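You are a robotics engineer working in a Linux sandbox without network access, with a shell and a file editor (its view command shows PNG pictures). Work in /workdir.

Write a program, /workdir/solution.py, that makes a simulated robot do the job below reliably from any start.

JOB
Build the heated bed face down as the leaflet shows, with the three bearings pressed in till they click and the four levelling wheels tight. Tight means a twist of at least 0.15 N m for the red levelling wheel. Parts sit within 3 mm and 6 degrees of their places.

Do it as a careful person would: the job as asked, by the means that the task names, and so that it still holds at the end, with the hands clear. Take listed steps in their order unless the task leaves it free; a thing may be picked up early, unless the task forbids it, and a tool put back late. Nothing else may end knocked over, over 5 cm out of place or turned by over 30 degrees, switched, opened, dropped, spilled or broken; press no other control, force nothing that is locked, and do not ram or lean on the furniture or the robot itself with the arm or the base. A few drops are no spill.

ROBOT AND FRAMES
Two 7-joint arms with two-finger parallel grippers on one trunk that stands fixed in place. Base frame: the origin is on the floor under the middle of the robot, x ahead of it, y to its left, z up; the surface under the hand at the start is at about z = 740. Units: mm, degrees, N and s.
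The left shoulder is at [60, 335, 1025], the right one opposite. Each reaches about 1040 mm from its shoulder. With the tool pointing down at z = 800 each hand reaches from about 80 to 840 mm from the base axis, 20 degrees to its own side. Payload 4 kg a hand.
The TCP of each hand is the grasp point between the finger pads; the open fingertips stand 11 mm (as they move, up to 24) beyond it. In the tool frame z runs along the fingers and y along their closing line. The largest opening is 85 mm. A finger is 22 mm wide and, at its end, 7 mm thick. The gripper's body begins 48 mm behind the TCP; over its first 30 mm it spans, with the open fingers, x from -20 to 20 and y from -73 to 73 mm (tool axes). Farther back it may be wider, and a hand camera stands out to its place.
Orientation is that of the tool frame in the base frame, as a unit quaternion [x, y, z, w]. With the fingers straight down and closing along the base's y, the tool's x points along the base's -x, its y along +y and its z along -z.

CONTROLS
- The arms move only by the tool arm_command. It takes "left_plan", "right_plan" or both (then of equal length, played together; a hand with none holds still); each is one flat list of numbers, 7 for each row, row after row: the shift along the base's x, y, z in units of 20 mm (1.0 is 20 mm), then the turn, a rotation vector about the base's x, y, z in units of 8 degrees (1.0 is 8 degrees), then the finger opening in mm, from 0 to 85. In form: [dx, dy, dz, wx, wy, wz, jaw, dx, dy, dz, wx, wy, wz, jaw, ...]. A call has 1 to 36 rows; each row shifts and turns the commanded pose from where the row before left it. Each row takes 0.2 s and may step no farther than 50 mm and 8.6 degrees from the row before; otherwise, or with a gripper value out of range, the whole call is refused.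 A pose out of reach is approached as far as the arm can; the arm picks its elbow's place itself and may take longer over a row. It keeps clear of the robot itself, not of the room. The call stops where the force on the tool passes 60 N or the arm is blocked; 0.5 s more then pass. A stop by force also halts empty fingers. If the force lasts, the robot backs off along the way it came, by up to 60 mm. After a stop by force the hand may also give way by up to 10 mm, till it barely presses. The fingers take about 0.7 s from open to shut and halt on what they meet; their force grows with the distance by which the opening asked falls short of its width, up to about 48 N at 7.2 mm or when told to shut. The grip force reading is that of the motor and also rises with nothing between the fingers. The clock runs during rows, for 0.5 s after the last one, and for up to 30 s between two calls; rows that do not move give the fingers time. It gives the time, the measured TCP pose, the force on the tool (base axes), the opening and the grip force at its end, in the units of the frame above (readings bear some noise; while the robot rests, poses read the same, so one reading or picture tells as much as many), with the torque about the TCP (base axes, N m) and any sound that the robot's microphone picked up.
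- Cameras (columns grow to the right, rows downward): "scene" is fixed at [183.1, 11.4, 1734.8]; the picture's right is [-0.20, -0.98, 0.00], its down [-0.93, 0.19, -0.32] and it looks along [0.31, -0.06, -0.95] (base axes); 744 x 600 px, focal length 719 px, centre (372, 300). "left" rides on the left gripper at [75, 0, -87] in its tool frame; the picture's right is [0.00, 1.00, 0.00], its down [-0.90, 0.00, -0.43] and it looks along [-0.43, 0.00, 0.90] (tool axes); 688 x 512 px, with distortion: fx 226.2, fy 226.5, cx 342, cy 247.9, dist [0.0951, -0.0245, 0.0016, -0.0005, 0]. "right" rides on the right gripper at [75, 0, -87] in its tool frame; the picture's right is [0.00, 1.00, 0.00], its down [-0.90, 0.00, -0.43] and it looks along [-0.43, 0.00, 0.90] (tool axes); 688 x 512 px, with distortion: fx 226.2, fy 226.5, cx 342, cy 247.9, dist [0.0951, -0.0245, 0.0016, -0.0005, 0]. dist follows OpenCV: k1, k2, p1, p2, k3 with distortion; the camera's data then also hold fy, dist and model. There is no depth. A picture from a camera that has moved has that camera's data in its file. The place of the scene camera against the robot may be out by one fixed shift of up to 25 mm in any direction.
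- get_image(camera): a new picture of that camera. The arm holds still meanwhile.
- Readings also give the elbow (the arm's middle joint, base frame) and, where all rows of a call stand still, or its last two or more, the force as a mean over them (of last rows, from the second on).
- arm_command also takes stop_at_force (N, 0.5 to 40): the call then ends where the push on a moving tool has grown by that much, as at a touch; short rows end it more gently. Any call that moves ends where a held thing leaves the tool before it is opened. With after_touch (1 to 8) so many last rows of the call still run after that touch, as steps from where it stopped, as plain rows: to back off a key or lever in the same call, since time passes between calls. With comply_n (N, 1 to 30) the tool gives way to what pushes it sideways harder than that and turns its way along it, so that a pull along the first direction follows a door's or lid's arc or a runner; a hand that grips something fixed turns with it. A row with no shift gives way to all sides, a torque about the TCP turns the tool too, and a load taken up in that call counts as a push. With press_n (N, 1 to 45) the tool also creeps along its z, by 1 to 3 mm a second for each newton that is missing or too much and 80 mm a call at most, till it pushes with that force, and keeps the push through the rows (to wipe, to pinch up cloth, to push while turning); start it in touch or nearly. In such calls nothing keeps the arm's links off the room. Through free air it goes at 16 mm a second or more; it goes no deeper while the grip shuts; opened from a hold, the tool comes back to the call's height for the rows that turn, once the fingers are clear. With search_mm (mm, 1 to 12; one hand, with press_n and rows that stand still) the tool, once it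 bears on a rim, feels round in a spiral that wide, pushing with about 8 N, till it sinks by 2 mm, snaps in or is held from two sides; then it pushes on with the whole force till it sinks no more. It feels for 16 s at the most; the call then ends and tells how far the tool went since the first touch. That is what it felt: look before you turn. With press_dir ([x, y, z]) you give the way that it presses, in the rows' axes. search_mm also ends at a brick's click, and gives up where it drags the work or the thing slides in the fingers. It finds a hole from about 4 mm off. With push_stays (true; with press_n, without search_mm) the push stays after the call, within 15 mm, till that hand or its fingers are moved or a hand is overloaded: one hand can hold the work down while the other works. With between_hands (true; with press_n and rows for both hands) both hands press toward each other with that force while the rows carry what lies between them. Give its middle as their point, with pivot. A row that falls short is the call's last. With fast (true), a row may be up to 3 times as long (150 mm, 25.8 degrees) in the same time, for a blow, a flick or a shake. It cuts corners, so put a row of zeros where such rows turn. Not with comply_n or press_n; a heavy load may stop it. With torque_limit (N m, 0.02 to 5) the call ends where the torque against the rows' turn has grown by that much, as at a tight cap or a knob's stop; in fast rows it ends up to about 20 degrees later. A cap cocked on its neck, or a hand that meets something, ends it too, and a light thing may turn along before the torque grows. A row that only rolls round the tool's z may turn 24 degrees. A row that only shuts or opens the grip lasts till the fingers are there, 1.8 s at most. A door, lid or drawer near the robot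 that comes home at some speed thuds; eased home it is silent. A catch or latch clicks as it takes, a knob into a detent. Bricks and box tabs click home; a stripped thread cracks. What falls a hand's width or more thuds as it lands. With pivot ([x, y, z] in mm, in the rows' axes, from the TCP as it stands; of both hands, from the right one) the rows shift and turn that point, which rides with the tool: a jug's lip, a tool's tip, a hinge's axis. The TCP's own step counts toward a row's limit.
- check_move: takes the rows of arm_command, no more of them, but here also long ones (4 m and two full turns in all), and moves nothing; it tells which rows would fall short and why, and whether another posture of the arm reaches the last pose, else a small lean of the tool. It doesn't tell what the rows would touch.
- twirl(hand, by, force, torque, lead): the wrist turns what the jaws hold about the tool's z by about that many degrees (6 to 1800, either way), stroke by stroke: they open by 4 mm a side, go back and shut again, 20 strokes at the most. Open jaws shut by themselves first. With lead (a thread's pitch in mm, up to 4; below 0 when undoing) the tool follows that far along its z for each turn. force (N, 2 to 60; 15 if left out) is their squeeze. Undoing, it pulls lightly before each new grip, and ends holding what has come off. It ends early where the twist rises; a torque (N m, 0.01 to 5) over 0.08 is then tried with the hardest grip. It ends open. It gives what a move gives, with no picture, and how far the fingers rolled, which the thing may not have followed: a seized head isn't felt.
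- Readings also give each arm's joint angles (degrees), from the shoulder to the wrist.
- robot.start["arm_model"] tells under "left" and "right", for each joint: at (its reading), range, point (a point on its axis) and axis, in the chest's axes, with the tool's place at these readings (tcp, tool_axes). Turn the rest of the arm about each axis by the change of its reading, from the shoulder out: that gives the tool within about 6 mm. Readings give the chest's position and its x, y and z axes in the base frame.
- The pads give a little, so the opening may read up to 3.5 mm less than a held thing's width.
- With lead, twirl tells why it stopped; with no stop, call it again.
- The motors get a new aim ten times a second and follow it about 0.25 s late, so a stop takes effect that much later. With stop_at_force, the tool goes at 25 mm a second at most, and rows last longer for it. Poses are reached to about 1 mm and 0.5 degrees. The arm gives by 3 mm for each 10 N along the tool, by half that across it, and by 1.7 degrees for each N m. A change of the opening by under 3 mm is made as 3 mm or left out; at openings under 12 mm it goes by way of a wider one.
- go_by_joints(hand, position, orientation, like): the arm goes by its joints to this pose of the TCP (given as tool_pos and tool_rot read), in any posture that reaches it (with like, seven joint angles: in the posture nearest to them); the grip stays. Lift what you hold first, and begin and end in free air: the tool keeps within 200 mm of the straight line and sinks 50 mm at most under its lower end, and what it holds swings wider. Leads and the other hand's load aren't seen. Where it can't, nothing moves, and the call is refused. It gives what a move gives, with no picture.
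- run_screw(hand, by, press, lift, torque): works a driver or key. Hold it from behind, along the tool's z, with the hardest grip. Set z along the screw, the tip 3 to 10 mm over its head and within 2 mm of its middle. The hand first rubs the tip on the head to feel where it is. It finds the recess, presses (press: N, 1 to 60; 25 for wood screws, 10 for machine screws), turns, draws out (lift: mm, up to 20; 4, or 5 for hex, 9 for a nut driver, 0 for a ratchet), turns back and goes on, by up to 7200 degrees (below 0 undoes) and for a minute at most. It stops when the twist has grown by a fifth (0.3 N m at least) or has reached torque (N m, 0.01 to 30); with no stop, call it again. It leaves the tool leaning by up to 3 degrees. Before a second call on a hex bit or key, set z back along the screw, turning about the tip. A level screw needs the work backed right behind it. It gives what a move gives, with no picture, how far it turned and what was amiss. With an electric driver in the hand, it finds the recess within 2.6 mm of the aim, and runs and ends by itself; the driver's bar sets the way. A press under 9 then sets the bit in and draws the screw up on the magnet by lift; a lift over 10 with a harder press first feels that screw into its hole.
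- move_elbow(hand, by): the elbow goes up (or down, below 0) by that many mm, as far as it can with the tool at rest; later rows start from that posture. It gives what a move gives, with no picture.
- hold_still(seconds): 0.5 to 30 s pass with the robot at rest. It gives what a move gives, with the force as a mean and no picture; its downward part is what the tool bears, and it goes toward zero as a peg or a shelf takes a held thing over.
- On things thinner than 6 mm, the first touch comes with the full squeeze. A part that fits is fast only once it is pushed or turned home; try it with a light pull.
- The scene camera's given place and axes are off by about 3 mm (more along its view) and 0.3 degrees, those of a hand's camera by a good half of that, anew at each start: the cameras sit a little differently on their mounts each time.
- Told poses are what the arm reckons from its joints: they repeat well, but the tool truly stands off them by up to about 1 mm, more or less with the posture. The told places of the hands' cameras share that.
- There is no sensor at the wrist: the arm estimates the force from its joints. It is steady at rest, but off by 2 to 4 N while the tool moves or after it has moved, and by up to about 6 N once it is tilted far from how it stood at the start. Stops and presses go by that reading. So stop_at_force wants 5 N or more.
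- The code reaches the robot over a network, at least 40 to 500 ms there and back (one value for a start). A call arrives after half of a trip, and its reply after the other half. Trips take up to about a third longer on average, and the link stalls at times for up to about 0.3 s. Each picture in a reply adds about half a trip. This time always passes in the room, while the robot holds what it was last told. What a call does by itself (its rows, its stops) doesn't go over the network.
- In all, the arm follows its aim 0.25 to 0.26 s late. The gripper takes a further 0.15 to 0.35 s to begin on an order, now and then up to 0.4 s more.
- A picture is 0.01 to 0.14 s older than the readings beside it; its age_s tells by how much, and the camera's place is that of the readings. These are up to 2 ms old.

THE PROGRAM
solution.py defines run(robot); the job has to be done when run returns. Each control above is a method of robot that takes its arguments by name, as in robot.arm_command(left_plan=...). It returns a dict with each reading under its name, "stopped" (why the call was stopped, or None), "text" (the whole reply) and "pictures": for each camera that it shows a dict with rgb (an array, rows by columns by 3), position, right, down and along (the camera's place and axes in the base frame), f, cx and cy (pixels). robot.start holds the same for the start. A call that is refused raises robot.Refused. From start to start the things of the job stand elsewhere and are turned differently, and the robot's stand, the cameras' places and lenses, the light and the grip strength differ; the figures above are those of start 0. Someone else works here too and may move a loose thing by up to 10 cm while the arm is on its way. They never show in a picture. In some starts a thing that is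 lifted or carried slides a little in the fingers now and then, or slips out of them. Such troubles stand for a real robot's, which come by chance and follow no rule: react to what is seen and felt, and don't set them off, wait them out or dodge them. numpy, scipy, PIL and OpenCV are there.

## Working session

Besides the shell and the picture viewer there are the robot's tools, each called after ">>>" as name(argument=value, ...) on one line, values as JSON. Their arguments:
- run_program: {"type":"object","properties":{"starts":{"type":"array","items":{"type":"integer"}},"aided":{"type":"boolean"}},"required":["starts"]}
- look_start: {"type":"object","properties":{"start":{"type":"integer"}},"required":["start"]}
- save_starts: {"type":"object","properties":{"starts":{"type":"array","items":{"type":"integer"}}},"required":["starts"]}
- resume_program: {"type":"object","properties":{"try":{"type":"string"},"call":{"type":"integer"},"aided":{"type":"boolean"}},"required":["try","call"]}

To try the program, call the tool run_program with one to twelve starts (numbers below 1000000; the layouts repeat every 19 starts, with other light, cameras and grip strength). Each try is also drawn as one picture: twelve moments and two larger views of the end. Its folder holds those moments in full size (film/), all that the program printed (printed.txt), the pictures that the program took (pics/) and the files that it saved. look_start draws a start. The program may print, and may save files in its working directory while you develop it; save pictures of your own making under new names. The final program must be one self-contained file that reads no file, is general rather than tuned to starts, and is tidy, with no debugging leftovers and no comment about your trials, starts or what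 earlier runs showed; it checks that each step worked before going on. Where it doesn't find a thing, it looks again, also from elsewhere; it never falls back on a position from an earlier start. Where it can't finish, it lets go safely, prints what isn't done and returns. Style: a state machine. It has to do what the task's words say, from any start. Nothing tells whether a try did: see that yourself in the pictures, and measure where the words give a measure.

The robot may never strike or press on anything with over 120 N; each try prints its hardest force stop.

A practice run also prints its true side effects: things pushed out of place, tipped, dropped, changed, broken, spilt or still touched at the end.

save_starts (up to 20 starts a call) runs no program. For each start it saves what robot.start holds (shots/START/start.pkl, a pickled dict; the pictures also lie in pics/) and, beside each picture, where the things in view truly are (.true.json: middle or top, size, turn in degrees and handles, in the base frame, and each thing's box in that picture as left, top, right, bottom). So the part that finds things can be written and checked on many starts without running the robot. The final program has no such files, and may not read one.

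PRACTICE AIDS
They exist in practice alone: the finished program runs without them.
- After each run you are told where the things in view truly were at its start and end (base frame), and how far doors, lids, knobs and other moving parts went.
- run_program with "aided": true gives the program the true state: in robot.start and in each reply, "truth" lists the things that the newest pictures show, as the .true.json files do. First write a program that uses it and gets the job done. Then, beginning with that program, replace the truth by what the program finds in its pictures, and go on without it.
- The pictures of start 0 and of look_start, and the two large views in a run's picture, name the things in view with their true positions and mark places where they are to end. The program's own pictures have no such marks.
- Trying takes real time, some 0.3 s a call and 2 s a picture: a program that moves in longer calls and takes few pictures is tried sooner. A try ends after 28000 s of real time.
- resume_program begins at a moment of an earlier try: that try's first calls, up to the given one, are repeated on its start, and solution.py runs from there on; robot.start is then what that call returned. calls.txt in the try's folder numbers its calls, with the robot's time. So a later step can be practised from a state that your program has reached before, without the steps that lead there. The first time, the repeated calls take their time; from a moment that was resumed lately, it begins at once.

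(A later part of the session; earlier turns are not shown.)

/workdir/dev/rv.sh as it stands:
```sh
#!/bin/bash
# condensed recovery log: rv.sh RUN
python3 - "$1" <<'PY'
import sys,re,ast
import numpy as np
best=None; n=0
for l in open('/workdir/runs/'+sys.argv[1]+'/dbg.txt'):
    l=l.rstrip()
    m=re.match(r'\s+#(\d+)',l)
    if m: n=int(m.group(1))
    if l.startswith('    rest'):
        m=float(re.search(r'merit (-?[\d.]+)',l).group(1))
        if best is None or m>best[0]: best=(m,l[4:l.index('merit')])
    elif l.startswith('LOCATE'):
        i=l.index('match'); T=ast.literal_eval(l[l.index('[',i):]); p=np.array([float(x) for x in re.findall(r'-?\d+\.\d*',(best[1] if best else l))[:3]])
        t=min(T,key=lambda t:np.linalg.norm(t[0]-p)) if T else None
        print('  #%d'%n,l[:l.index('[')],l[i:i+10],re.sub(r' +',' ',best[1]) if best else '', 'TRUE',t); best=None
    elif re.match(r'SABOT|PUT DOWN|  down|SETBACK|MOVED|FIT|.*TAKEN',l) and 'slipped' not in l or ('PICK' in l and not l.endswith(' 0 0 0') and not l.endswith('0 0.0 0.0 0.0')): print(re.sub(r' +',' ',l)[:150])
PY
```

>>> run_program(starts=[38,39,40,41,42,43,44,45,46,47], aided=true)

```text
start 38: the program ran to its end; ended at 1145 s after 684 calls; force stops 0; side effects: none; picture: runs/022_start38/film.png
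truly, at the start (base frame, mm): heated bed plate middle [632.0, 15.0, 759.0], turned -112.0 degrees; cork pad middle [570.0, -242.0, 745.0], turned 49.0 degrees; cork pad middle [805.0, -268.0, 745.0], turned 143.0 degrees; cable bracket middle [499.0, -70.0, 748.0], turned 171.0 degrees; short spacer middle [453.0, -10.0, 747.0], turned -177.0 degrees; long spacer middle [664.0, -142.0, 749.0], turned -121.0 degrees; long spacer middle [364.0, -247.0, 749.0], turned 2.0 degrees; long spacer middle [612.0, -109.0, 749.0], turned 61.0 degrees; bed carriage middle [606.0, 207.0, 751.0], turned 88.0 degrees; red levelling wheel middle [409.0, -84.0, 747.0], turned 78.0 degrees; red levelling wheel middle [475.0, -331.0, 747.0], turned 110.0 degrees; red levelling wheel middle [683.0, -407.0, 747.0], turned -4.0 degrees; red levelling wheel middle [425.0, -190.0, 747.0], turned 56.0 degrees; linear bearing middle [477.0, 226.0, 752.0], turned -98.0 degrees; linear bearing middle [470.0, 176.0, 752.0], turned -98.0 degrees; linear bearing middle [463.0, 127.0, 752.0], turned -98.0 degrees
truly, at the end (base frame, mm): heated bed plate middle [550.0, 12.0, 759.0], turned -123.0 degrees; cork pad middle [565.0, 37.0, 748.0], turned 57.0 degrees; cork pad middle [533.0, -13.0, 748.0], turned -123.0 degrees; cable bracket middle [649.0, 21.0, 749.0], turned -123.0 degrees; short spacer middle [636.0, 29.0, 754.0], turned -12.0 degrees; long spacer middle [463.0, -7.0, 752.0], turned 101.0 degrees; long spacer middle [531.0, 98.0, 752.0], turned -76.0 degrees; long spacer middle [568.0, -75.0, 752.0], turned 148.0 degrees; bed carriage middle [550.0, 11.0, 772.0], turned -123.0 degrees; red levelling wheel middle [464.0, -7.0, 773.0], turned 75.0 degrees; red levelling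 wheel middle [531.0, 97.0, 772.0], turned -81.0 degrees; red levelling wheel middle [635.0, 30.0, 772.0], turned 16.0 degrees; red levelling wheel middle [568.0, -74.0, 772.0], turned -27.0 degrees; linear bearing middle [559.0, -22.0, 775.0], turned 57.0 degrees; linear bearing middle [584.0, 17.0, 775.0], turned -123.0 degrees; linear bearing middle [528.0, 26.0, 775.0], turned -123.0 degrees
Setback: the levelling wheel slipped out of the fingers
The heated bed is built.

start 39: the program ran to its end; ended at 1029 s after 589 calls; force stops 0; side effects: none; picture: runs/022_start39/film.png
truly, at the start (base frame, mm): heated bed plate middle [677.0, -22.0, 759.0], turned 54.0 degrees; cork pad middle [724.0, -208.0, 745.0], turned 155.0 degrees; cork pad middle [746.0, -339.0, 745.0], turned 29.0 degrees; cable bracket middle [487.0, -166.0, 748.0], turned 131.0 degrees; short spacer middle [435.0, -24.0, 747.0], turned 160.0 degrees; long spacer middle [415.0, -192.0, 749.0], turned 78.0 degrees; long spacer middle [437.0, 88.0, 749.0], turned -162.0 degrees; long spacer middle [579.0, -203.0, 749.0], turned -68.0 degrees; bed carriage middle [687.0, 195.0, 751.0], turned -170.0 degrees; red levelling wheel middle [517.0, -79.0, 747.0], turned 31.0 degrees; red levelling wheel middle [526.0, -265.0, 747.0], turned -141.0 degrees; red levelling wheel middle [453.0, -327.0, 747.0], turned -85.0 degrees; red levelling wheel middle [419.0, 37.0, 747.0], turned 2.0 degrees; linear bearing middle [465.0, 242.0, 752.0], turned -82.0 degrees; linear bearing middle [472.0, 192.0, 752.0], turned -82.0 degrees; linear bearing middle [479.0, 143.0, 752.0], turned -82.0 degrees
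truly, at the end (base frame, mm): heated bed plate middle [588.0, -74.0, 759.0], turned 39.0 degrees; cork pad middle [565.0, -94.0, 748.0], turned -141.0 degrees; cork pad middle [611.0, -57.0, 748.0], turned -141.0 degrees; cable bracket middle [491.0, -52.0, 749.0], turned 40.0 degrees; short spacer middle [501.0, -64.0, 754.0], turned 109.0 degrees; long spacer middle [578.0, -161.0, 752.0], turned 161.0 degrees; long spacer middle [598.0, 13.0, 752.0], turned 58.0 degrees; long spacer middle [676.0, -84.0, 752.0], turned 151.0 degrees; bed carriage middle [589.0, -75.0, 772.0], turned 38.0 degrees; red levelling wheel middle [579.0, -161.0, 772.0], turned -60.0 degrees; red levelling wheel middle [676.0, -84.0, 773.0], turned -63.0 degrees; red levelling wheel middle [501.0, -64.0, 772.0], turned 136.0 degrees; red levelling wheel middle [598.0, 13.0, 772.0], turned -119.0 degrees; linear bearing middle [605.0, -95.0, 775.0], turned -142.0 degrees; linear bearing middle [554.0, -69.0, 775.0], turned -142.0 degrees; linear bearing middle [591.0, -40.0, 775.0], turned -142.0 degrees
The heated bed is built.

start 40: the program ran to its end; ended at 1011 s after 603 calls; force stops 0; side effects: none; picture: runs/022_start40/film.png
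truly, at the start (base frame, mm): heated bed plate middle [640.0, -73.0, 759.0], turned -95.0 degrees; cork pad middle [669.0, -238.0, 745.0], turned -146.0 degrees; cork pad middle [794.0, -324.0, 745.0], turned -87.0 degrees; cable bracket middle [436.0, 69.0, 748.0], turned -49.0 degrees; short spacer middle [775.0, -32.0, 747.0], turned -82.0 degrees; long spacer middle [612.0, -360.0, 749.0], turned 97.0 degrees; long spacer middle [418.0, -126.0, 749.0], turned -110.0 degrees; long spacer middle [419.0, -285.0, 749.0], turned -144.0 degrees; bed carriage middle [689.0, 126.0, 751.0], turned -28.0 degrees; red levelling wheel middle [556.0, -250.0, 747.0], turned -47.0 degrees; red levelling wheel middle [726.0, -400.0, 747.0], turned 18.0 degrees; red levelling wheel middle [509.0, -163.0, 747.0], turned -152.0 degrees; red levelling wheel middle [485.0, -16.0, 747.0], turned 83.0 degrees; linear bearing middle [538.0, 152.0, 752.0], turned -97.0 degrees; linear bearing middle [532.0, 102.0, 752.0], turned -97.0 degrees; linear bearing middle [525.0, 53.0, 752.0], turned -97.0 degrees
truly, at the end (base frame, mm): heated bed plate middle [538.0, -94.0, 759.0], turned -117.0 degrees; cork pad middle [552.0, -67.0, 748.0], turned 63.0 degrees; cork pad middle [524.0, -121.0, 748.0], turned 64.0 degrees; cable bracket middle [636.0, -74.0, 749.0], turned -117.0 degrees; short spacer middle [621.0, -67.0, 754.0], turned -126.0 degrees; long spacer middle [565.0, -178.0, 752.0], turned 116.0 degrees; long spacer middle [511.0, -11.0, 752.0], turned 176.0 degrees; long spacer middle [454.0, -121.0, 752.0], turned -128.0 degrees; bed carriage middle [537.0, -93.0, 772.0], turned -117.0 degrees; red levelling wheel middle [565.0, -177.0, 772.0], turned -118.0 degrees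; red levelling wheel middle [454.0, -121.0, 773.0], turned -76.0 degrees; red levelling wheel middle [510.0, -11.0, 772.0], turned -28.0 degrees; red levelling wheel middle [621.0, -67.0, 772.0], turned 114.0 degrees; linear bearing middle [571.0, -85.0, 775.0], turned 63.0 degrees; linear bearing middle [514.0, -82.0, 775.0], turned 63.0 degrees; linear bearing middle [550.0, -126.0, 775.0], turned -117.0 degrees
truly, parts that move: way bar (green end pushed in: it drives in; red: o slides from -5 (shut) to 5 (open) mm: 5 at the start, 5 to 5 on the way, 5 at the end
The heated bed is built.

start 41: the program ran to its end; ended at 1016 s after 617 calls; force stops 0; side effects: none; picture: runs/022_start41/film.png
truly, at the start (base frame, mm): heated bed plate middle [656.0, 79.0, 759.0], turned 161.0 degrees; cork pad middle [663.0, -147.0, 745.0], turned -93.0 degrees; cork pad middle [729.0, -213.0, 745.0], turned -97.0 degrees; cable bracket middle [423.0, 4.0, 748.0], turned 162.0 degrees; short spacer middle [732.0, -46.0, 747.0], turned -4.0 degrees; long spacer middle [627.0, -86.0, 749.0], turned -53.0 degrees; long spacer middle [437.0, -109.0, 749.0], turned 166.0 degrees; long spacer middle [498.0, -207.0, 749.0], turned 63.0 degrees; bed carriage middle [662.0, 307.0, 751.0], turned 33.0 degrees; red levelling wheel middle [633.0, -300.0, 747.0], turned -131.0 degrees; red levelling wheel middle [553.0, -62.0, 747.0], turned -52.0 degrees; red levelling wheel middle [473.0, 101.0, 747.0], turned -150.0 degrees; red levelling wheel middle [399.0, -158.0, 747.0], turned -89.0 degrees; linear bearing middle [448.0, 292.0, 752.0], turned -91.0 degrees; linear bearing middle [448.0, 242.0, 752.0], turned -91.0 degrees; linear bearing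 middle [447.0, 192.0, 752.0], turned -91.0 degrees
truly, at the end (base frame, mm): heated bed plate middle [544.0, 19.0, 759.0], turned 158.0 degrees; cork pad middle [572.0, 9.0, 748.0], turned 158.0 degrees; cork pad middle [518.0, 31.0, 748.0], turned 159.0 degrees; cable bracket middle [571.0, -77.0, 749.0], turned 156.0 degrees; short spacer middle [578.0, -62.0, 754.0], turned -116.0 degrees; long spacer middle [510.0, 100.0, 752.0], turned -149.0 degrees; long spacer middle [625.0, 53.0, 752.0], turned 41.0 degrees; long spacer middle [464.0, -16.0, 752.0], turned 9.0 degrees; bed carriage middle [545.0, 19.0, 772.0], turned 158.0 degrees; red levelling wheel middle [578.0, -62.0, 772.0], turned 169.0 degrees; red levelling wheel middle [624.0, 53.0, 772.0], turned 46.0 degrees; red levelling wheel middle [463.0, -16.0, 772.0], turned -106.0 degrees; red levelling wheel middle [509.0, 99.0, 772.0], turned 151.0 degrees; linear bearing middle [514.0, 3.0, 775.0], turned -22.0 degrees; linear bearing middle [556.0, -14.0, 775.0], turned -22.0 degrees; linear bearing middle [554.0, 43.0, 775.0], turned 158.0 degrees
Setback: the short spacer does not sit in its place
The heated bed is built.

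start 42: the program ran to its end; ended at 1181 s after 557 calls; force stops 0; side effects: none; picture: runs/022_start42/film.png
truly, at the start (base frame, mm): heated bed plate middle [585.0, -94.0, 759.0], turned -156.0 degrees; cork pad middle [416.0, 16.0, 745.0], turned 83.0 degrees; cork pad middle [742.0, -308.0, 745.0], turned 40.0 degrees; cable bracket middle [528.0, 78.0, 748.0], turned 177.0 degrees; short spacer middle [605.0, 46.0, 747.0], turned 85.0 degrees; long spacer middle [423.0, -212.0, 749.0], turned -8.0 degrees; long spacer middle [375.0, -232.0, 749.0], turned -104.0 degrees; long spacer middle [644.0, 89.0, 749.0], turned -95.0 degrees; bed carriage middle [666.0, 207.0, 751.0], turned -177.0 degrees; red levelling wheel middle [524.0, -252.0, 747.0], turned 159.0 degrees; red levelling wheel middle [433.0, -271.0, 747.0], turned -90.0 degrees; red levelling wheel middle [619.0, -363.0, 747.0], turned -126.0 degrees; red levelling wheel middle [534.0, -342.0, 747.0], turned 87.0 degrees; linear bearing middle [427.0, 241.0, 752.0], turned -79.0 degrees; linear bearing middle [436.0, 192.0, 752.0], turned -79.0 degrees; linear bearing middle [445.0, 143.0, 752.0], turned -79.0 degrees
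truly, at the end (base frame, mm): heated bed plate middle [588.0, -95.0, 759.0], turned -158.0 degrees; cork pad middle [560.0, -104.0, 748.0], turned 22.0 degrees; cork pad middle [615.0, -84.0, 748.0], turned 22.0 degrees; cable bracket middle [675.0, -145.0, 749.0], turned -158.0 degrees; short spacer middle [668.0, -130.0, 754.0], turned 44.0 degrees; long spacer middle [553.0, -175.0, 752.0], turned 13.0 degrees; long spacer middle [622.0, -13.0, 752.0], turned 140.0 degrees; long spacer middle [507.0, -60.0, 752.0], turned 32.0 degrees; bed carriage middle [588.0, -94.0, 772.0], turned -158.0 degrees; red levelling wheel middle [553.0, -175.0, 772.0], turned 75.0 degrees; red levelling wheel middle [668.0, -129.0, 772.0], turned -68.0 degrees; red levelling wheel middle [622.0, -14.0, 772.0], turned 6.0 degrees; red levelling wheel middle [507.0, -60.0, 773.0], turned -23.0 degrees; linear bearing middle [576.0, -127.0, 775.0], turned 22.0 degrees; linear bearing middle [619.0, -109.0, 775.0], turned 22.0 degrees; linear bearing middle [578.0, -70.0, 775.0], turned -158.0 degrees
The heated bed is built.

start 43: the program ran to its end; ended at 1587 s after 1061 calls; force stops 0; side effects: none; picture: runs/022_start43/film.png
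truly, at the start (base frame, mm): heated bed plate middle [708.0, -30.0, 759.0], turned -1.0 degrees; cork pad middle [838.0, -285.0, 745.0], turned 179.0 degrees; cork pad middle [744.0, -375.0, 745.0], turned 163.0 degrees; cable bracket middle [564.0, -201.0, 748.0], turned 108.0 degrees; short spacer middle [844.0, -46.0, 747.0], turned -67.0 degrees; long spacer middle [526.0, -91.0, 749.0], turned 111.0 degrees; long spacer middle [582.0, -76.0, 749.0], turned -110.0 degrees; long spacer middle [555.0, -29.0, 749.0], turned -164.0 degrees; bed carriage middle [695.0, 157.0, 751.0], turned -109.0 degrees; red levelling wheel middle [643.0, -200.0, 747.0], turned -128.0 degrees; red levelling wheel middle [726.0, -243.0, 747.0], turned -30.0 degrees; red levelling wheel middle [466.0, -295.0, 747.0], turned 35.0 degrees; red levelling wheel middle [541.0, -314.0, 747.0], turned 135.0 degrees; linear bearing middle [520.0, 197.0, 752.0], turned -71.0 degrees; linear bearing middle [536.0, 150.0, 752.0], turned -71.0 degrees; linear bearing middle [552.0, 103.0, 752.0], turned -71.0 degrees
truly, at the end (base frame, mm): heated bed plate middle [601.0, -16.0, 759.0], turned -29.0 degrees; cork pad middle [625.0, -30.0, 748.0], turned -29.0 degrees; cork pad middle [574.0, -1.0, 748.0], turned -28.0 degrees; cable bracket middle [584.0, 83.0, 749.0], turned -27.0 degrees; short spacer middle [577.0, 69.0, 754.0], turned -5.0 degrees; long spacer middle [625.0, -100.0, 752.0], turned -51.0 degrees; long spacer middle [685.0, 8.0, 752.0], turned 29.0 degrees; long spacer middle [516.0, -41.0, 752.0], turned 81.0 degrees; bed carriage middle [600.0, -16.0, 772.0], turned -29.0 degrees; red levelling wheel middle [577.0, 68.0, 772.0], turned -73.0 degrees; red levelling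 wheel middle [625.0, -100.0, 772.0], turned -129.0 degrees; red levelling wheel middle [685.0, 9.0, 772.0], turned -179.0 degrees; red levelling wheel middle [517.0, -40.0, 772.0], turned 144.0 degrees; linear bearing middle [633.0, -4.0, 775.0], turned 150.0 degrees; linear bearing middle [588.0, -39.0, 775.0], turned -29.0 degrees; linear bearing middle [592.0, 18.0, 774.0], turned 151.0 degrees
Setback: the cork pad slipped out of the fingers
Setback: the bearing does not sit in its place
Setback: the fingers did not close on the wheel
Setback: the fingers did not close on the wheel
Setback: the wheel is not where it was
The heated bed is built.

start 44: the program ran to its end; ended at 889 s after 541 calls; force stops 0; side effects: none; picture: runs/022_start44/film.png
truly, at the start (base frame, mm): heated bed plate middle [567.0, 32.0, 759.0], turned -93.0 degrees; cork pad middle [700.0, -61.0, 745.0], turned 161.0 degrees; cork pad middle [758.0, -236.0, 745.0], turned 2.0 degrees; cable bracket middle [390.0, 256.0, 748.0], turned 170.0 degrees; short spacer middle [438.0, 88.0, 747.0], turned -180.0 degrees; long spacer middle [479.0, -224.0, 749.0], turned -161.0 degrees; long spacer middle [762.0, -2.0, 749.0], turned -79.0 degrees; long spacer middle [391.0, -32.0, 749.0], turned 92.0 degrees; bed carriage middle [678.0, 217.0, 751.0], turned 170.0 degrees; red levelling wheel middle [536.0, -274.0, 747.0], turned 6.0 degrees; red levelling wheel middle [563.0, -128.0, 747.0], turned 47.0 degrees; red levelling wheel middle [483.0, -154.0, 747.0], turned -158.0 degrees; red levelling wheel middle [388.0, 16.0, 747.0], turned 97.0 degrees; linear bearing middle [454.0, 253.0, 752.0], turned -84.0 degrees; linear bearing middle [460.0, 203.0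, 752.0], turned -84.0 degrees; linear bearing middle [465.0, 153.0, 752.0], turned -84.0 degrees
truly, at the end (base frame, mm): heated bed plate middle [569.0, 32.0, 759.0], turned -95.0 degrees; cork pad middle [567.0, 2.0, 748.0], turned -95.0 degrees; cork pad middle [572.0, 62.0, 748.0], turned -95.0 degrees; cable bracket middle [653.0, 86.0, 749.0], turned -97.0 degrees; long spacer middle [514.0, 99.0, 752.0], turned 16.0 degrees; long spacer middle [626.0, -36.0, 752.0], turned -86.0 degrees; long spacer middle [502.0, -24.0, 752.0], turned -138.0 degrees; bed carriage middle [570.0, 32.0, 772.0], turned -95.0 degrees; red levelling wheel middle [626.0, -35.0, 772.0], turned 18.0 degrees; red levelling wheel middle [513.0, 99.0, 772.0], turned -66.0 degrees; red levelling wheel middle [637.0, 88.0, 772.0], turned 163.0 degrees; red levelling wheel middle [502.0, -24.0, 773.0], turned 129.0 degrees; linear bearing middle [598.0, 52.0, 775.0], turned -95.0 degrees; linear bearing middle [544.0, 34.0, 775.0], turned -96.0 degrees; linear bearing middle [594.0, 6.0, 775.0], turned 85.0 degrees; cross screwdriver middle [604.0, 467.0, 841.0], turned 0.0 degrees
The heated bed is built.

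start 45: the program ran to its end; ended at 872 s after 537 calls; force stops 0; side effects: none; picture: runs/022_start45/film.png
truly, at the start (base frame, mm): heated bed plate middle [595.0, 43.0, 759.0], turned -96.0 degrees; cork pad middle [733.0, -90.0, 745.0], turned -108.0 degrees; cork pad middle [790.0, -241.0, 745.0], turned -70.0 degrees; cable bracket middle [750.0, 67.0, 748.0], turned -31.0 degrees; short spacer middle [493.0, -95.0, 747.0], turned -98.0 degrees; long spacer middle [421.0, 11.0, 749.0], turned -78.0 degrees; long spacer middle [413.0, 169.0, 749.0], turned -151.0 degrees; long spacer middle [560.0, -96.0, 749.0], turned -105.0 degrees; bed carriage middle [601.0, 242.0, 751.0], turned -165.0 degrees; red levelling wheel middle [590.0, -154.0, 747.0], turned 173.0 degrees; red levelling wheel middle [581.0, -307.0, 747.0], turned 92.0 degrees; red levelling wheel middle [411.0, -287.0, 747.0], turned 6.0 degrees; red levelling wheel middle [447.0, -205.0, 747.0], turned -46.0 degrees; linear bearing middle [466.0, 305.0, 752.0], turned -88.0 degrees; linear bearing middle [467.0, 255.0, 752.0], turned -88.0 degrees; linear bearing middle [469.0, 205.0, 752.0], turned -88.0 degrees
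truly, at the end (base frame, mm): heated bed plate middle [597.0, 42.0, 759.0], turned -96.0 degrees; cork pad middle [601.0, 71.0, 748.0], turned 84.0 degrees; cork pad middle [594.0, 12.0, 748.0], turned 84.0 degrees; cable bracket middle [682.0, 95.0, 749.0], turned -95.0 degrees; short spacer middle [666.0, 97.0, 754.0], turned -29.0 degrees; long spacer middle [653.0, -27.0, 752.0], turned 65.0 degrees; long spacer middle [543.0, 110.0, 752.0], turned 107.0 degrees; long spacer middle [529.0, -13.0, 752.0], turned 112.0 degrees; bed carriage middle [598.0, 41.0, 772.0], turned -96.0 degrees; red levelling wheel middle [653.0, -27.0, 772.0], turned -159.0 degrees; red levelling wheel middle [529.0, -13.0, 775.0], turned 41.0 degrees; red levelling wheel middle [411.0, -287.0, 747.0], turned 6.0 degrees; red levelling wheel middle [666.0, 97.0, 775.0], turned 38.0 degrees; linear bearing middle [621.0, 16.0, 775.0], turned -96.0 degrees; linear bearing middle [626.0, 61.0, 775.0], turned 84.0 degrees; linear bearing middle [572.0, 44.0, 775.0], turned -96.0 degrees
Setback: the cork pad is not between the fingers
Setback: the levelling wheel slipped out of the fingers
Not done: a levelling wheel is not fitted; a wheel is not tight; a wheel is not tight; a wheel is not tight; a wheel is not tight

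start 46: the program ran to its end; ended at 1480 s after 893 calls; force stops 0; side effects: none; picture: runs/022_start46/film.png
truly, at the start (base frame, mm): heated bed plate middle [607.0, 150.0, 759.0], turned 95.0 degrees; cork pad middle [377.0, -107.0, 745.0], turned -1.0 degrees; cork pad middle [550.0, -20.0, 745.0], turned 85.0 degrees; cable bracket middle [680.0, 17.0, 748.0], turned -73.0 degrees; short spacer middle [375.0, 296.0, 747.0], turned 28.0 degrees; long spacer middle [728.0, -89.0, 749.0], turned -121.0 degrees; long spacer middle [561.0, -226.0, 749.0], turned 87.0 degrees; long spacer middle [494.0, -126.0, 749.0], turned 90.0 degrees; bed carriage middle [639.0, 376.0, 751.0], turned -163.0 degrees; red levelling wheel middle [595.0, -96.0, 747.0], turned -27.0 degrees; red levelling wheel middle [461.0, 97.0, 747.0], turned -113.0 degrees; red levelling wheel middle [491.0, -184.0, 747.0], turned 106.0 degrees; red levelling wheel middle [453.0, -48.0, 747.0], turned 32.0 degrees; linear bearing middle [488.0, 361.0, 752.0], turned -89.0 degrees; linear bearing middle [489.0, 311.0, 752.0], turned -89.0 degrees; linear bearing middle [491.0, 261.0, 752.0], turned -89.0 degrees
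truly, at the end (base frame, mm): heated bed plate middle [476.0, 103.0, 759.0], turned 86.0 degrees; cork pad middle [479.0, 131.0, 748.0], turned 86.0 degrees; cork pad middle [473.0, 73.0, 748.0], turned -94.0 degrees; cable bracket middle [393.0, 47.0, 749.0], turned 85.0 degrees; short spacer middle [409.0, 45.0, 754.0], turned 23.0 degrees; long spacer middle [419.0, 169.0, 752.0], turned -24.0 degrees; long spacer middle [534.0, 36.0, 752.0], turned 131.0 degrees; long spacer middle [542.0, 160.0, 752.0], turned -116.0 degrees; bed carriage middle [477.0, 103.0, 772.0], turned 86.0 degrees; red levelling wheel middle [409.0, 45.0, 772.0], turned -19.0 degrees; red levelling wheel middle [419.0, 169.0, 772.0], turned -168.0 degrees; red levelling wheel middle [533.0, 36.0, 772.0], turned 97.0 degrees; red levelling wheel middle [543.0, 160.0, 773.0], turned -114.0 degrees; linear bearing middle [449.0, 82.0, 775.0], turned -94.0 degrees; linear bearing middle [452.0, 127.0, 775.0], turned -94.0 degrees; linear bearing middle [503.0, 101.0, 775.0], turned -94.0 degrees
Setback: the long spacer is not between the fingers
Setback: the long spacer cannot be reached round
Setback: the long spacer cannot be reached round
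Setback: the long spacer cannot be reached round
Setback: the long spacer cannot be reached round
Setback: the long spacer cannot be reached round
Setback: the long spacer cannot be reached round
Setback: the long spacer cannot be reached round
Setback: the long spacer cannot be reached round
Setback: the long spacer cannot be reached round
Setback: the long spacer slipped out of the fingers
The heated bed is built.

start 47: the program ran to its end; ended at 1044 s after 622 calls; force stops 0; side effects: none; picture: runs/022_start47/film.png
truly, at the start (base frame, mm): heated bed plate middle [650.0, 68.0, 759.0], turned -92.0 degrees; cork pad middle [750.0, -87.0, 745.0], turned -180.0 degrees; cork pad middle [839.0, -227.0, 745.0], turned 102.0 degrees; cable bracket middle [440.0, 247.0, 748.0], turned 96.0 degrees; short spacer middle [782.0, 5.0, 747.0], turned -156.0 degrees; long spacer middle [421.0, -208.0, 749.0], turned 28.0 degrees; long spacer middle [516.0, 59.0, 749.0], turned 14.0 degrees; long spacer middle [500.0, -142.0, 749.0], turned 147.0 degrees; bed carriage middle [667.0, 271.0, 751.0], turned 13.0 degrees; red levelling wheel middle [642.0, -237.0, 747.0], turned 133.0 degrees; red levelling wheel middle [468.0, -71.0, 747.0], turned -44.0 degrees; red levelling wheel middle [656.0, -88.0, 747.0], turned -42.0 degrees; red levelling wheel middle [460.0, 56.0, 747.0], turned -26.0 degrees; linear bearing middle [529.0, 348.0, 752.0], turned -91.0 degrees; linear bearing middle [528.0, 298.0, 752.0], turned -91.0 degrees; linear bearing middle [528.0, 248.0, 752.0], turned -91.0 degrees
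truly, at the end (base frame, mm): heated bed plate middle [607.0, 43.0, 759.0], turned -98.0 degrees; cork pad middle [603.0, 14.0, 748.0], turned 82.0 degrees; cork pad middle [612.0, 74.0, 748.0], turned 82.0 degrees; cable bracket middle [693.0, 94.0, 749.0], turned -97.0 degrees; short spacer middle [677.0, 96.0, 754.0], turned 164.0 degrees; long spacer middle [661.0, -27.0, 752.0], turned 125.0 degrees; long spacer middle [537.0, -10.0, 752.0], turned 144.0 degrees; long spacer middle [554.0, 113.0, 752.0], turned 50.0 degrees; bed carriage middle [607.0, 43.0, 772.0], turned -98.0 degrees; red levelling wheel middle [660.0, -27.0, 772.0], turned 149.0 degrees; red levelling wheel middle [677.0, 96.0, 772.0], turned 127.0 degrees; red levelling wheel middle [537.0, -10.0, 773.0], turned -167.0 degrees; red levelling wheel middle [554.0, 113.0, 772.0], turned -86.0 degrees; linear bearing middle [636.0, 62.0, 775.0], turned 82.0 degrees; linear bearing middle [630.0, 17.0, 775.0], turned 82.0 degrees; linear bearing middle [581.0, 46.0, 775.0], turned 83.0 degrees
The heated bed is built.
```

```bash
cd /workdir/dev; for s in 45 46 43 41; do echo "=== $s"; bash rv.sh 022_start$s | cut -c1-190 | head -60; done
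```

```text
=== 45
PICK cork pad right [736.15 -91.9 740. ] grasp -90 -10 0 0
PUT DOWN cork pad [ 666.88 -118.74 767.13] -30.073659532268323 [-5.09 -8.49 0. ]
 down [ 0.47 0.01 -0.3 ] [13.8, 59.0, -19.4, 67.7, 31.4, 53.0, 107.9]
FIT cork pad [-30. 0. 3.] right
PICK cork pad right [ 790.23 -239.41 740. ] grasp 90 10 0 0
SETBACK the cork pad is not between the fingers
  #80 LOCATE cork pad 110  match 0.71 rest 0 [ 714.49 -250.7 745.08] yaw 109 [0.68 0.87] sup 0.88  TRUE ([714.0, -252.0, 745.0], -70.0, 0)
  #88 LOCATE cork pad 0  match 0.76 rest 0 [ 714.6 -251.06 744.67] yaw 110 [0.98 0.46] sup 0.93  TRUE ([714.0, -252.0, 745.0], -70.0, 0)
FIT cork pad [30. 0. 3.] right
 slide [ 0.01 -0.04 2.64] sup 0.97 TAKEN
PICK cable bracket right [736.37 43.25 740. ] grasp -90 24 0 0
MOVED cable bracket
PICK cable bracket right [742.7 54.49 740. ] grasp -90 24 0 0
PUT DOWN cable bracket [457.96 85.61 768.45] -120.29272903027473 [ 20.72 -12.06 0. ]
 down [1.03 1.08 0.1 ] [34.9, 45.8, -11.3, 104.9, 4.6, 6.9, 13.9]
FIT cable bracket [-62. 62. 0.] left
 slide [ 0.01 -0.1 3.36] sup 0.82 TAKEN
FIT long spacer [ 62. -62. 3.] left
FIT long spacer [-62. -62. 3.] left
FIT long spacer [62. 62. 3.] left
FIT short spacer [-62. 62. 7.] left
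FIT carriage [ 0. 0. 21.] left
FIT bearing [ 0. -26. 27.] left
FIT bearing [-23. 26. 27.] left
FIT bearing [23. 26. 27.] left
FIT levelling wheel [-62. 62. 27.] left
FIT levelling wheel [62. 62. 27.] right
  #339 LOCATE levelling wheel 110  match 0.43 rest 0 [621.79 -84.69 744.51] yaw 4 [9.58 0.41] sup 0.88  TRUE ([621.0, -86.0, 747.0], 115.0, 180)
  #347 LOCATE levelling wheel 0  match 0.39 rest 0 [621.85 -85.39 744.51] yaw -9 [-1.63 -1.29] sup 0.63  TRUE ([621.0, -86.0, 747.0], 115.0, 180)
FIT levelling wheel [62. 62. 27.] right
FIT levelling wheel [ 62. -62. 27.] right
MOVED levelling wheel
MOVED levelling wheel
MOVED levelling wheel
MOVED levelling wheel
MOVED levelling wheel
MOVED levelling wheel
MOVED levelling wheel
MOVED levelling wheel
MOVED levelling wheel
MOVED levelling wheel
MOVED levelling wheel
MOVED levelling wheel
MOVED levelling wheel
MOVED levelling wheel
MOVED levelling wheel
MOVED levelling wheel
MOVED levelling wheel
MOVED levelling wheel
MOVED levelling wheel
MOVED levelling wheel
MOVED levelling wheel
MOVED levelling wheel
MOVED levelling wheel
MOVED levelling wheel
MOVED levelling wheel
MOVED levelling wheel
MOVED levelling wheel
MOVED levelling wheel
MOVED levelling wheel
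=== 46
PUT DOWN levelling wheel [420.28 240.17 766.16] -30.114596966376084 [ 0. 0. -0.]
 down [-0.03 -0.09 -0.1 ] [49.7, 68.3, -24.9, 46.1, 24.8, 69.5, 81.1]
FIT cork pad [-30. 0. 3.] left
FIT cork pad [30. 0. 3.] left
FIT cable bracket [-62. 62. 0.] left
FIT long spacer [ 62. -62. 3.] left
SETBACK the long spacer is not between the fingers
  #154 LOCATE long spacer 110  match 0.70 rest 0 [ 564.44 -287.1 749.57] yaw -0 [-1.86 -3.99] sup 0.94  TRUE ([563.0, -287.0, 749.0], 89.0, 0)
  #162 LOCATE long spacer 0  match 0.62 rest 0 [ 563.7 -287.13 748.48] yaw -31 [0.33 0.49] sup 0.83  TRUE ([563.0, -287.0, 749.0], 89.0, 0)
SETBACK the long spacer cannot be reached round
  #176 LOCATE long spacer 110  match 0.82 rest 0 [ 563.88 -286.94 748.44] yaw 13 [ 0.22 -0.07] sup 0.95  TRUE ([563.0, -287.0, 749.0], 89.0, 0)
  #184 LOCATE long spacer 0  match 0.78 rest 0 [ 563.69 -287.1 748.49] yaw 0 [0.19 0.2 ] sup 0.87  TRUE ([563.0, -287.0, 749.0], 89.0, 0)
SETBACK the long spacer cannot be reached round
  #198 LOCATE long spacer 110  match 0.82 rest 0 [ 563.78 -286.94 748.09] yaw 36 [-0.49 0.02] sup 0.95  TRUE ([563.0, -287.0, 749.0], 89.0, 0)
  #206 LOCATE long spacer 0  match 0.82 rest 0 [ 563.75 -287.21 748.41] yaw -18 [-0.24 -0.17] sup 0.91  TRUE ([563.0, -287.0, 749.0], 89.0, 0)
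SETBACK the long spacer cannot be reached round
  #220 LOCATE long spacer 110  match 0.83 rest 0 [ 563.81 -286.86 748.07] yaw -23 [-0.12 0.07] sup 0.95  TRUE ([563.0, -287.0, 749.0], 89.0, 0)
  #228 LOCATE long spacer 0  match 0.85 rest 0 [ 563.67 -287.05 748.63] yaw 18 [-0.1 -0.26] sup 0.94  TRUE ([563.0, -287.0, 749.0], 89.0, 0)
SETBACK the long spacer cannot be reached round
  #242 LOCATE long spacer 110  match 0.80 rest 0 [ 563.86 -286.74 748.51] yaw 27 [0.31 0.06] sup 0.93  TRUE ([563.0, -287.0, 749.0], 89.0, 0)
  #250 LOCATE long spacer 0  match 0.78 rest 0 [ 563.48 -287.14 748.6 ] yaw -9 [0.4 0.04] sup 0.88  TRUE ([563.0, -287.0, 749.0], 89.0, 0)
SETBACK the long spacer cannot be reached round
  #264 LOCATE long spacer 110  match 0.83 rest 0 [ 563.71 -286.84 748.25] yaw -27 [0.21 0.11] sup 0.96  TRUE ([563.0, -287.0, 749.0], 89.0, 0)
  #272 LOCATE long spacer 0  match 0.78 rest 0 [ 563.7 -287.04 748.45] yaw -0 [ 0.33 -0.34] sup 0.87  TRUE ([563.0, -287.0, 749.0], 89.0, 0)
SETBACK the long spacer cannot be reached round
  #286 LOCATE long spacer 110  match 0.84 rest 0 [ 563.79 -287.06 748.18] yaw -27 [-0.06 -0.03] sup 0.96  TRUE ([563.0, -287.0, 749.0], 89.0, 0)
  #294 LOCATE long spacer 0  match 0.81 rest 0 [ 563.6 -287.03 748.53] yaw 9 [ 0.02 -0.15] sup 0.90  TRUE ([563.0, -287.0, 749.0], 89.0, 0)
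SETBACK the long spacer cannot be reached round
  #308 LOCATE long spacer 110  match 0.80 rest 0 [ 563.74 -286.82 748.6 ] yaw -5 [ 0.18 -0.13] sup 0.92  TRUE ([563.0, -287.0, 749.0], 89.0, 0)
  #316 LOCATE long spacer 0  match 0.81 rest 0 [ 563.62 -287.09 748.52] yaw -31 [0.14 0.03] sup 0.90  TRUE ([563.0, -287.0, 749.0], 89.0, 0)
SETBACK the long spacer cannot be reached round
  #330 LOCATE long spacer 110  match 0.82 rest 0 [ 563.84 -286.85 748.03] yaw 9 [ 0.34 -0.03] sup 0.95  TRUE ([563.0, -287.0, 749.0], 89.0, 0)
  #338 LOCATE long spacer 0  match 0.81 rest 0 [ 563.63 -287.17 748.55] yaw 18 [ 0.23 -0.14] sup 0.89  TRUE ([563.0, -287.0, 749.0], 89.0, 0)
SETBACK the long spacer cannot be reached round
  #352 LOCATE long spacer 110  match 0.82 rest 0 [ 563.73 -286.78 748.36] yaw 5 [0.1 0.02] sup 0.96  TRUE ([563.0, -287.0, 749.0], 89.0, 0)
  #360 LOCATE long spacer 0  match 0.84 rest 0 [ 563.67 -287.23 748.41] yaw 14 [-0.14 -0.05] sup 0.92  TRUE ([563.0, -287.0, 749.0], 89.0, 0)
FIT long spacer [-62. -62. 3.] right
FIT short spacer [-62. 62. 7.] left
PICK long spacer right [728.11 -88.93 740. ] grasp 0 -10 0 0
PUT DOWN long spacer [696.04 -90.15 769.74] -0.11504727152993155 [ -0.01 -10.21 0. ]
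 down [ 0.43 -0.16 -0. ] [1.2, 71.7, -57.5, 61.2, 65.6, 66.7, 125.0]
FIT long spacer [62. 62. 3.] right
  #438 LOCATE long spacer 110  match 0.68 rest 1 [620.52 37.53 747.42] yaw 164 [0.83 0.14] sup 0.92  TRUE ([620.0, 37.0, 747.0], 74.0, 90)
  #446 LOCATE long spacer 0  match 0.66 rest 1 [620.71 37.16 747.4 ] yaw 164 [-4.36 1.8 ] sup 0.85  TRUE ([620.0, 37.0, 747.0], 74.0, 90)
PICK long spacer right [620.72 37.17 740. ] grasp 180 -20 -4.0 0.0
PUT DOWN long spacer [617.62 15.92 768.52] -60.0 [47.63 27.5 -0. ]
 down [-0.55 0.39 0.09] [-3.5, 93.8, -74.8, 35.3, 23.8, 82.1, 99.2]
  #465 LOCATE long spacer 110  match 0.78 rest 0 [609.7 28.49 749.02] yaw -50 [ 0.29 -0.53] sup 0.98  TRUE ([609.0, 28.0, 749.0], 53.0, 0)
  #473 LOCATE long spacer 0  match 0.83 rest 0 [609.84 28.25 748.71] yaw 27 [ 0.21 -0.34] sup 0.98  TRUE ([609.0, 28.0, 749.0], 53.0, 0)
FIT long spacer [62. 62. 3.] right
FIT carriage [ 0. 0. 21.] left
FIT bearing [ 0. -26. 27.] left
FIT bearing [-23. 26. 27.] left
FIT bearing [23. 26. 27.] left
FIT levelling wheel [ 62. -62. 27.] left
FIT levelling wheel [62. 62. 27.] left
FIT levelling wheel [-62. 62. 27.] left
FIT levelling wheel [-62. -62. 27.] left
 slide [-0.01 -0.13 3.97] sup 0.85 TAKEN
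=== 43
PUT DOWN long spacer [ 709.98 -180.06 770.07] -45.13401805710015 [-0.17 0.19 0. ]
 down [-0.22 -0.72 -0.1 ] [13.2, 64.6, 0.9, 49.0, -0.8, 66.6, 122.5]
PUT DOWN long spacer [ 570.11 -250.18 769.91] -59.84497438908386 [-0.04 0.16 0. ]
 down [-0.33 -0.48 -0.1 ] [11.1, 46.8, 3.9, 91.2, -4.0, 42.4, 114.6]
PUT DOWN long spacer [ 650.29 -259.97 769.28] -59.90216414717435 [-0.14 0.21 0. ]
 down [ 0.8 0.13 -0.2 ] [8.3, 54.9, 3.4, 71.9, -3.3, 53.4, 115.7]
FIT cork pad [-30. 0. 3.] right
PICK cork pad right [ 835.85 -285.02 740. ] grasp 90 -30 0 -28
  #125 LOCATE cork pad 110  match 0.86 rest 0 [ 830.17 -280.3 744.22] yaw -17 [ 0.23 -0.21] sup 0.89  TRUE ([831.0, -282.0, 745.0], 163.0, 0)
  #133 LOCATE cork pad 0  match 0.89 rest 0 [ 830.47 -280.45 744.84] yaw -17 [-0.34 0.04] sup 0.92  TRUE ([831.0, -282.0, 745.0], 163.0, 0)
PICK cork pad right [ 830.47 -280.45 740. ] grasp 90 24 0 -15
PUT DOWN cork pad [ 620.52 -309.33 767.03] -90.01876269302602 [24.03 -0.2 0. ]
 down [-0.14 0.1 0. ] [-7.7, 54.7, 5.9, 79.5, -35.1, 56.4, 123.7]
MOVED cork pad
FIT cork pad [30. 0. 3.] right
FIT cable bracket [-62. 62. 0.] right
MOVED long spacer
FIT long spacer [ 62. -62. 3.] right
FIT long spacer [-62. -62. 3.] right
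FIT long spacer [62. 62. 3.] right
PICK short spacer right [843.08 -45.02 740. ] grasp 0 -30 0 0
PUT DOWN short spacer [ 708.07 -139.67 768.43] -0.11873238360971072 [ -0.26 -30.27 0. ]
 down [-0.02 -0.06 -0. ] [27.3, 52.5, 10.6, 89.5, 16.3, 10.8, 141.7]
FIT short spacer [-62. 62. 7.] right
FIT carriage [ 0. 0. 21.] left
FIT bearing [ 0. -26. 27.] left
FIT bearing [-23. 26. 27.] left
SETBACK the bearing does not sit in its place
  #385 LOCATE bearing 110  match 0.55 rest 0 [567.68 -27.75 777.71] yaw 167 [ 0. 18.] sup 0.70  TRUE ([568.0, -28.0, 776.0], 170.0, 15)
  #393 LOCATE bearing 0  match 0.49 rest 0 [566.96 -28.78 781. ] yaw -2 [ -4.5 -22.5] sup 0.70  TRUE ([568.0, -28.0, 776.0], 170.0, 15)
FIT bearing [23. 26. 27.] left
FIT bearing [-23. 26. 27.] left
FIT levelling wheel [ 62. -62. 27.] right
FIT levelling wheel [-62. 62. 27.] right
FIT levelling wheel [-62. -62. 27.] right
FIT levelling wheel [62. 62. 27.] right
SETBACK the fingers did not close on the wheel
SETBACK the fingers did not close on the wheel
SETBACK the wheel is not where it was
=== 41
PUT DOWN levelling wheel [ 489.62 -119.85 765.76] -150.34379166417457 [ 0.11 0.03 -0. ]
 down [-0.3 0.33 -0.1 ] [14.3, 45.8, -18.4, 99.1, 21.2, 38.5, -14.5]
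PUT DOWN levelling wheel [419.72 100.29 766.08] -150.09284699957985 [ 0.33 0.09 -0. ]
 down [ 0.4 -0.02 -0. ] [40.5, 53.0, -17.2, 80.5, 17.9, 48.9, -33.1]
FIT cork pad [-30. 0. 3.] right
FIT cork pad [30. 0. 3.] right
FIT cable bracket [-62. 62. 0.] right
FIT long spacer [62. 62. 3.] right
FIT long spacer [ 62. -62. 3.] right
FIT long spacer [-62. -62. 3.] right
PICK short spacer right [731.71 -48.13 740. ] grasp 0 -10 0 0
PUT DOWN short spacer [685.59 -59.92 767.1 ] 0.11505544792282763 [ 0.13 -10.33 0. ]
 down [-0.01 0.37 -0.1 ] [8.5, 67.1, -42.8, 60.7, 51.9, 59.9, 127.3]
FIT short spacer [-62. 62. 7.] right
SETBACK the short spacer does not sit in its place
  #233 LOCATE short spacer 110  match 0.27 rest 1 [582.42 -61.36 762.36] yaw 59 [7.6 1.31] sup 0.48  TRUE ([583.0, -60.0, 754.0], -114.0, 0)
  #241 LOCATE short spacer 0  match 0.33 rest 0 [584.87 -60.71 756.64] yaw 11 [ 5.34 -21.01] sup 0.43  TRUE ([583.0, -60.0, 754.0], -114.0, 0)
FIT carriage [ 0. 0. 21.] left
FIT bearing [ 0. -26. 27.] left
FIT bearing [-23. 26. 27.] left
FIT bearing [23. 26. 27.] left
FIT levelling wheel [-62. -62. 27.] left
FIT levelling wheel [62. 62. 27.] left
FIT levelling wheel [ 62. -62. 27.] left
FIT levelling wheel [-62. 62. 27.] right
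```

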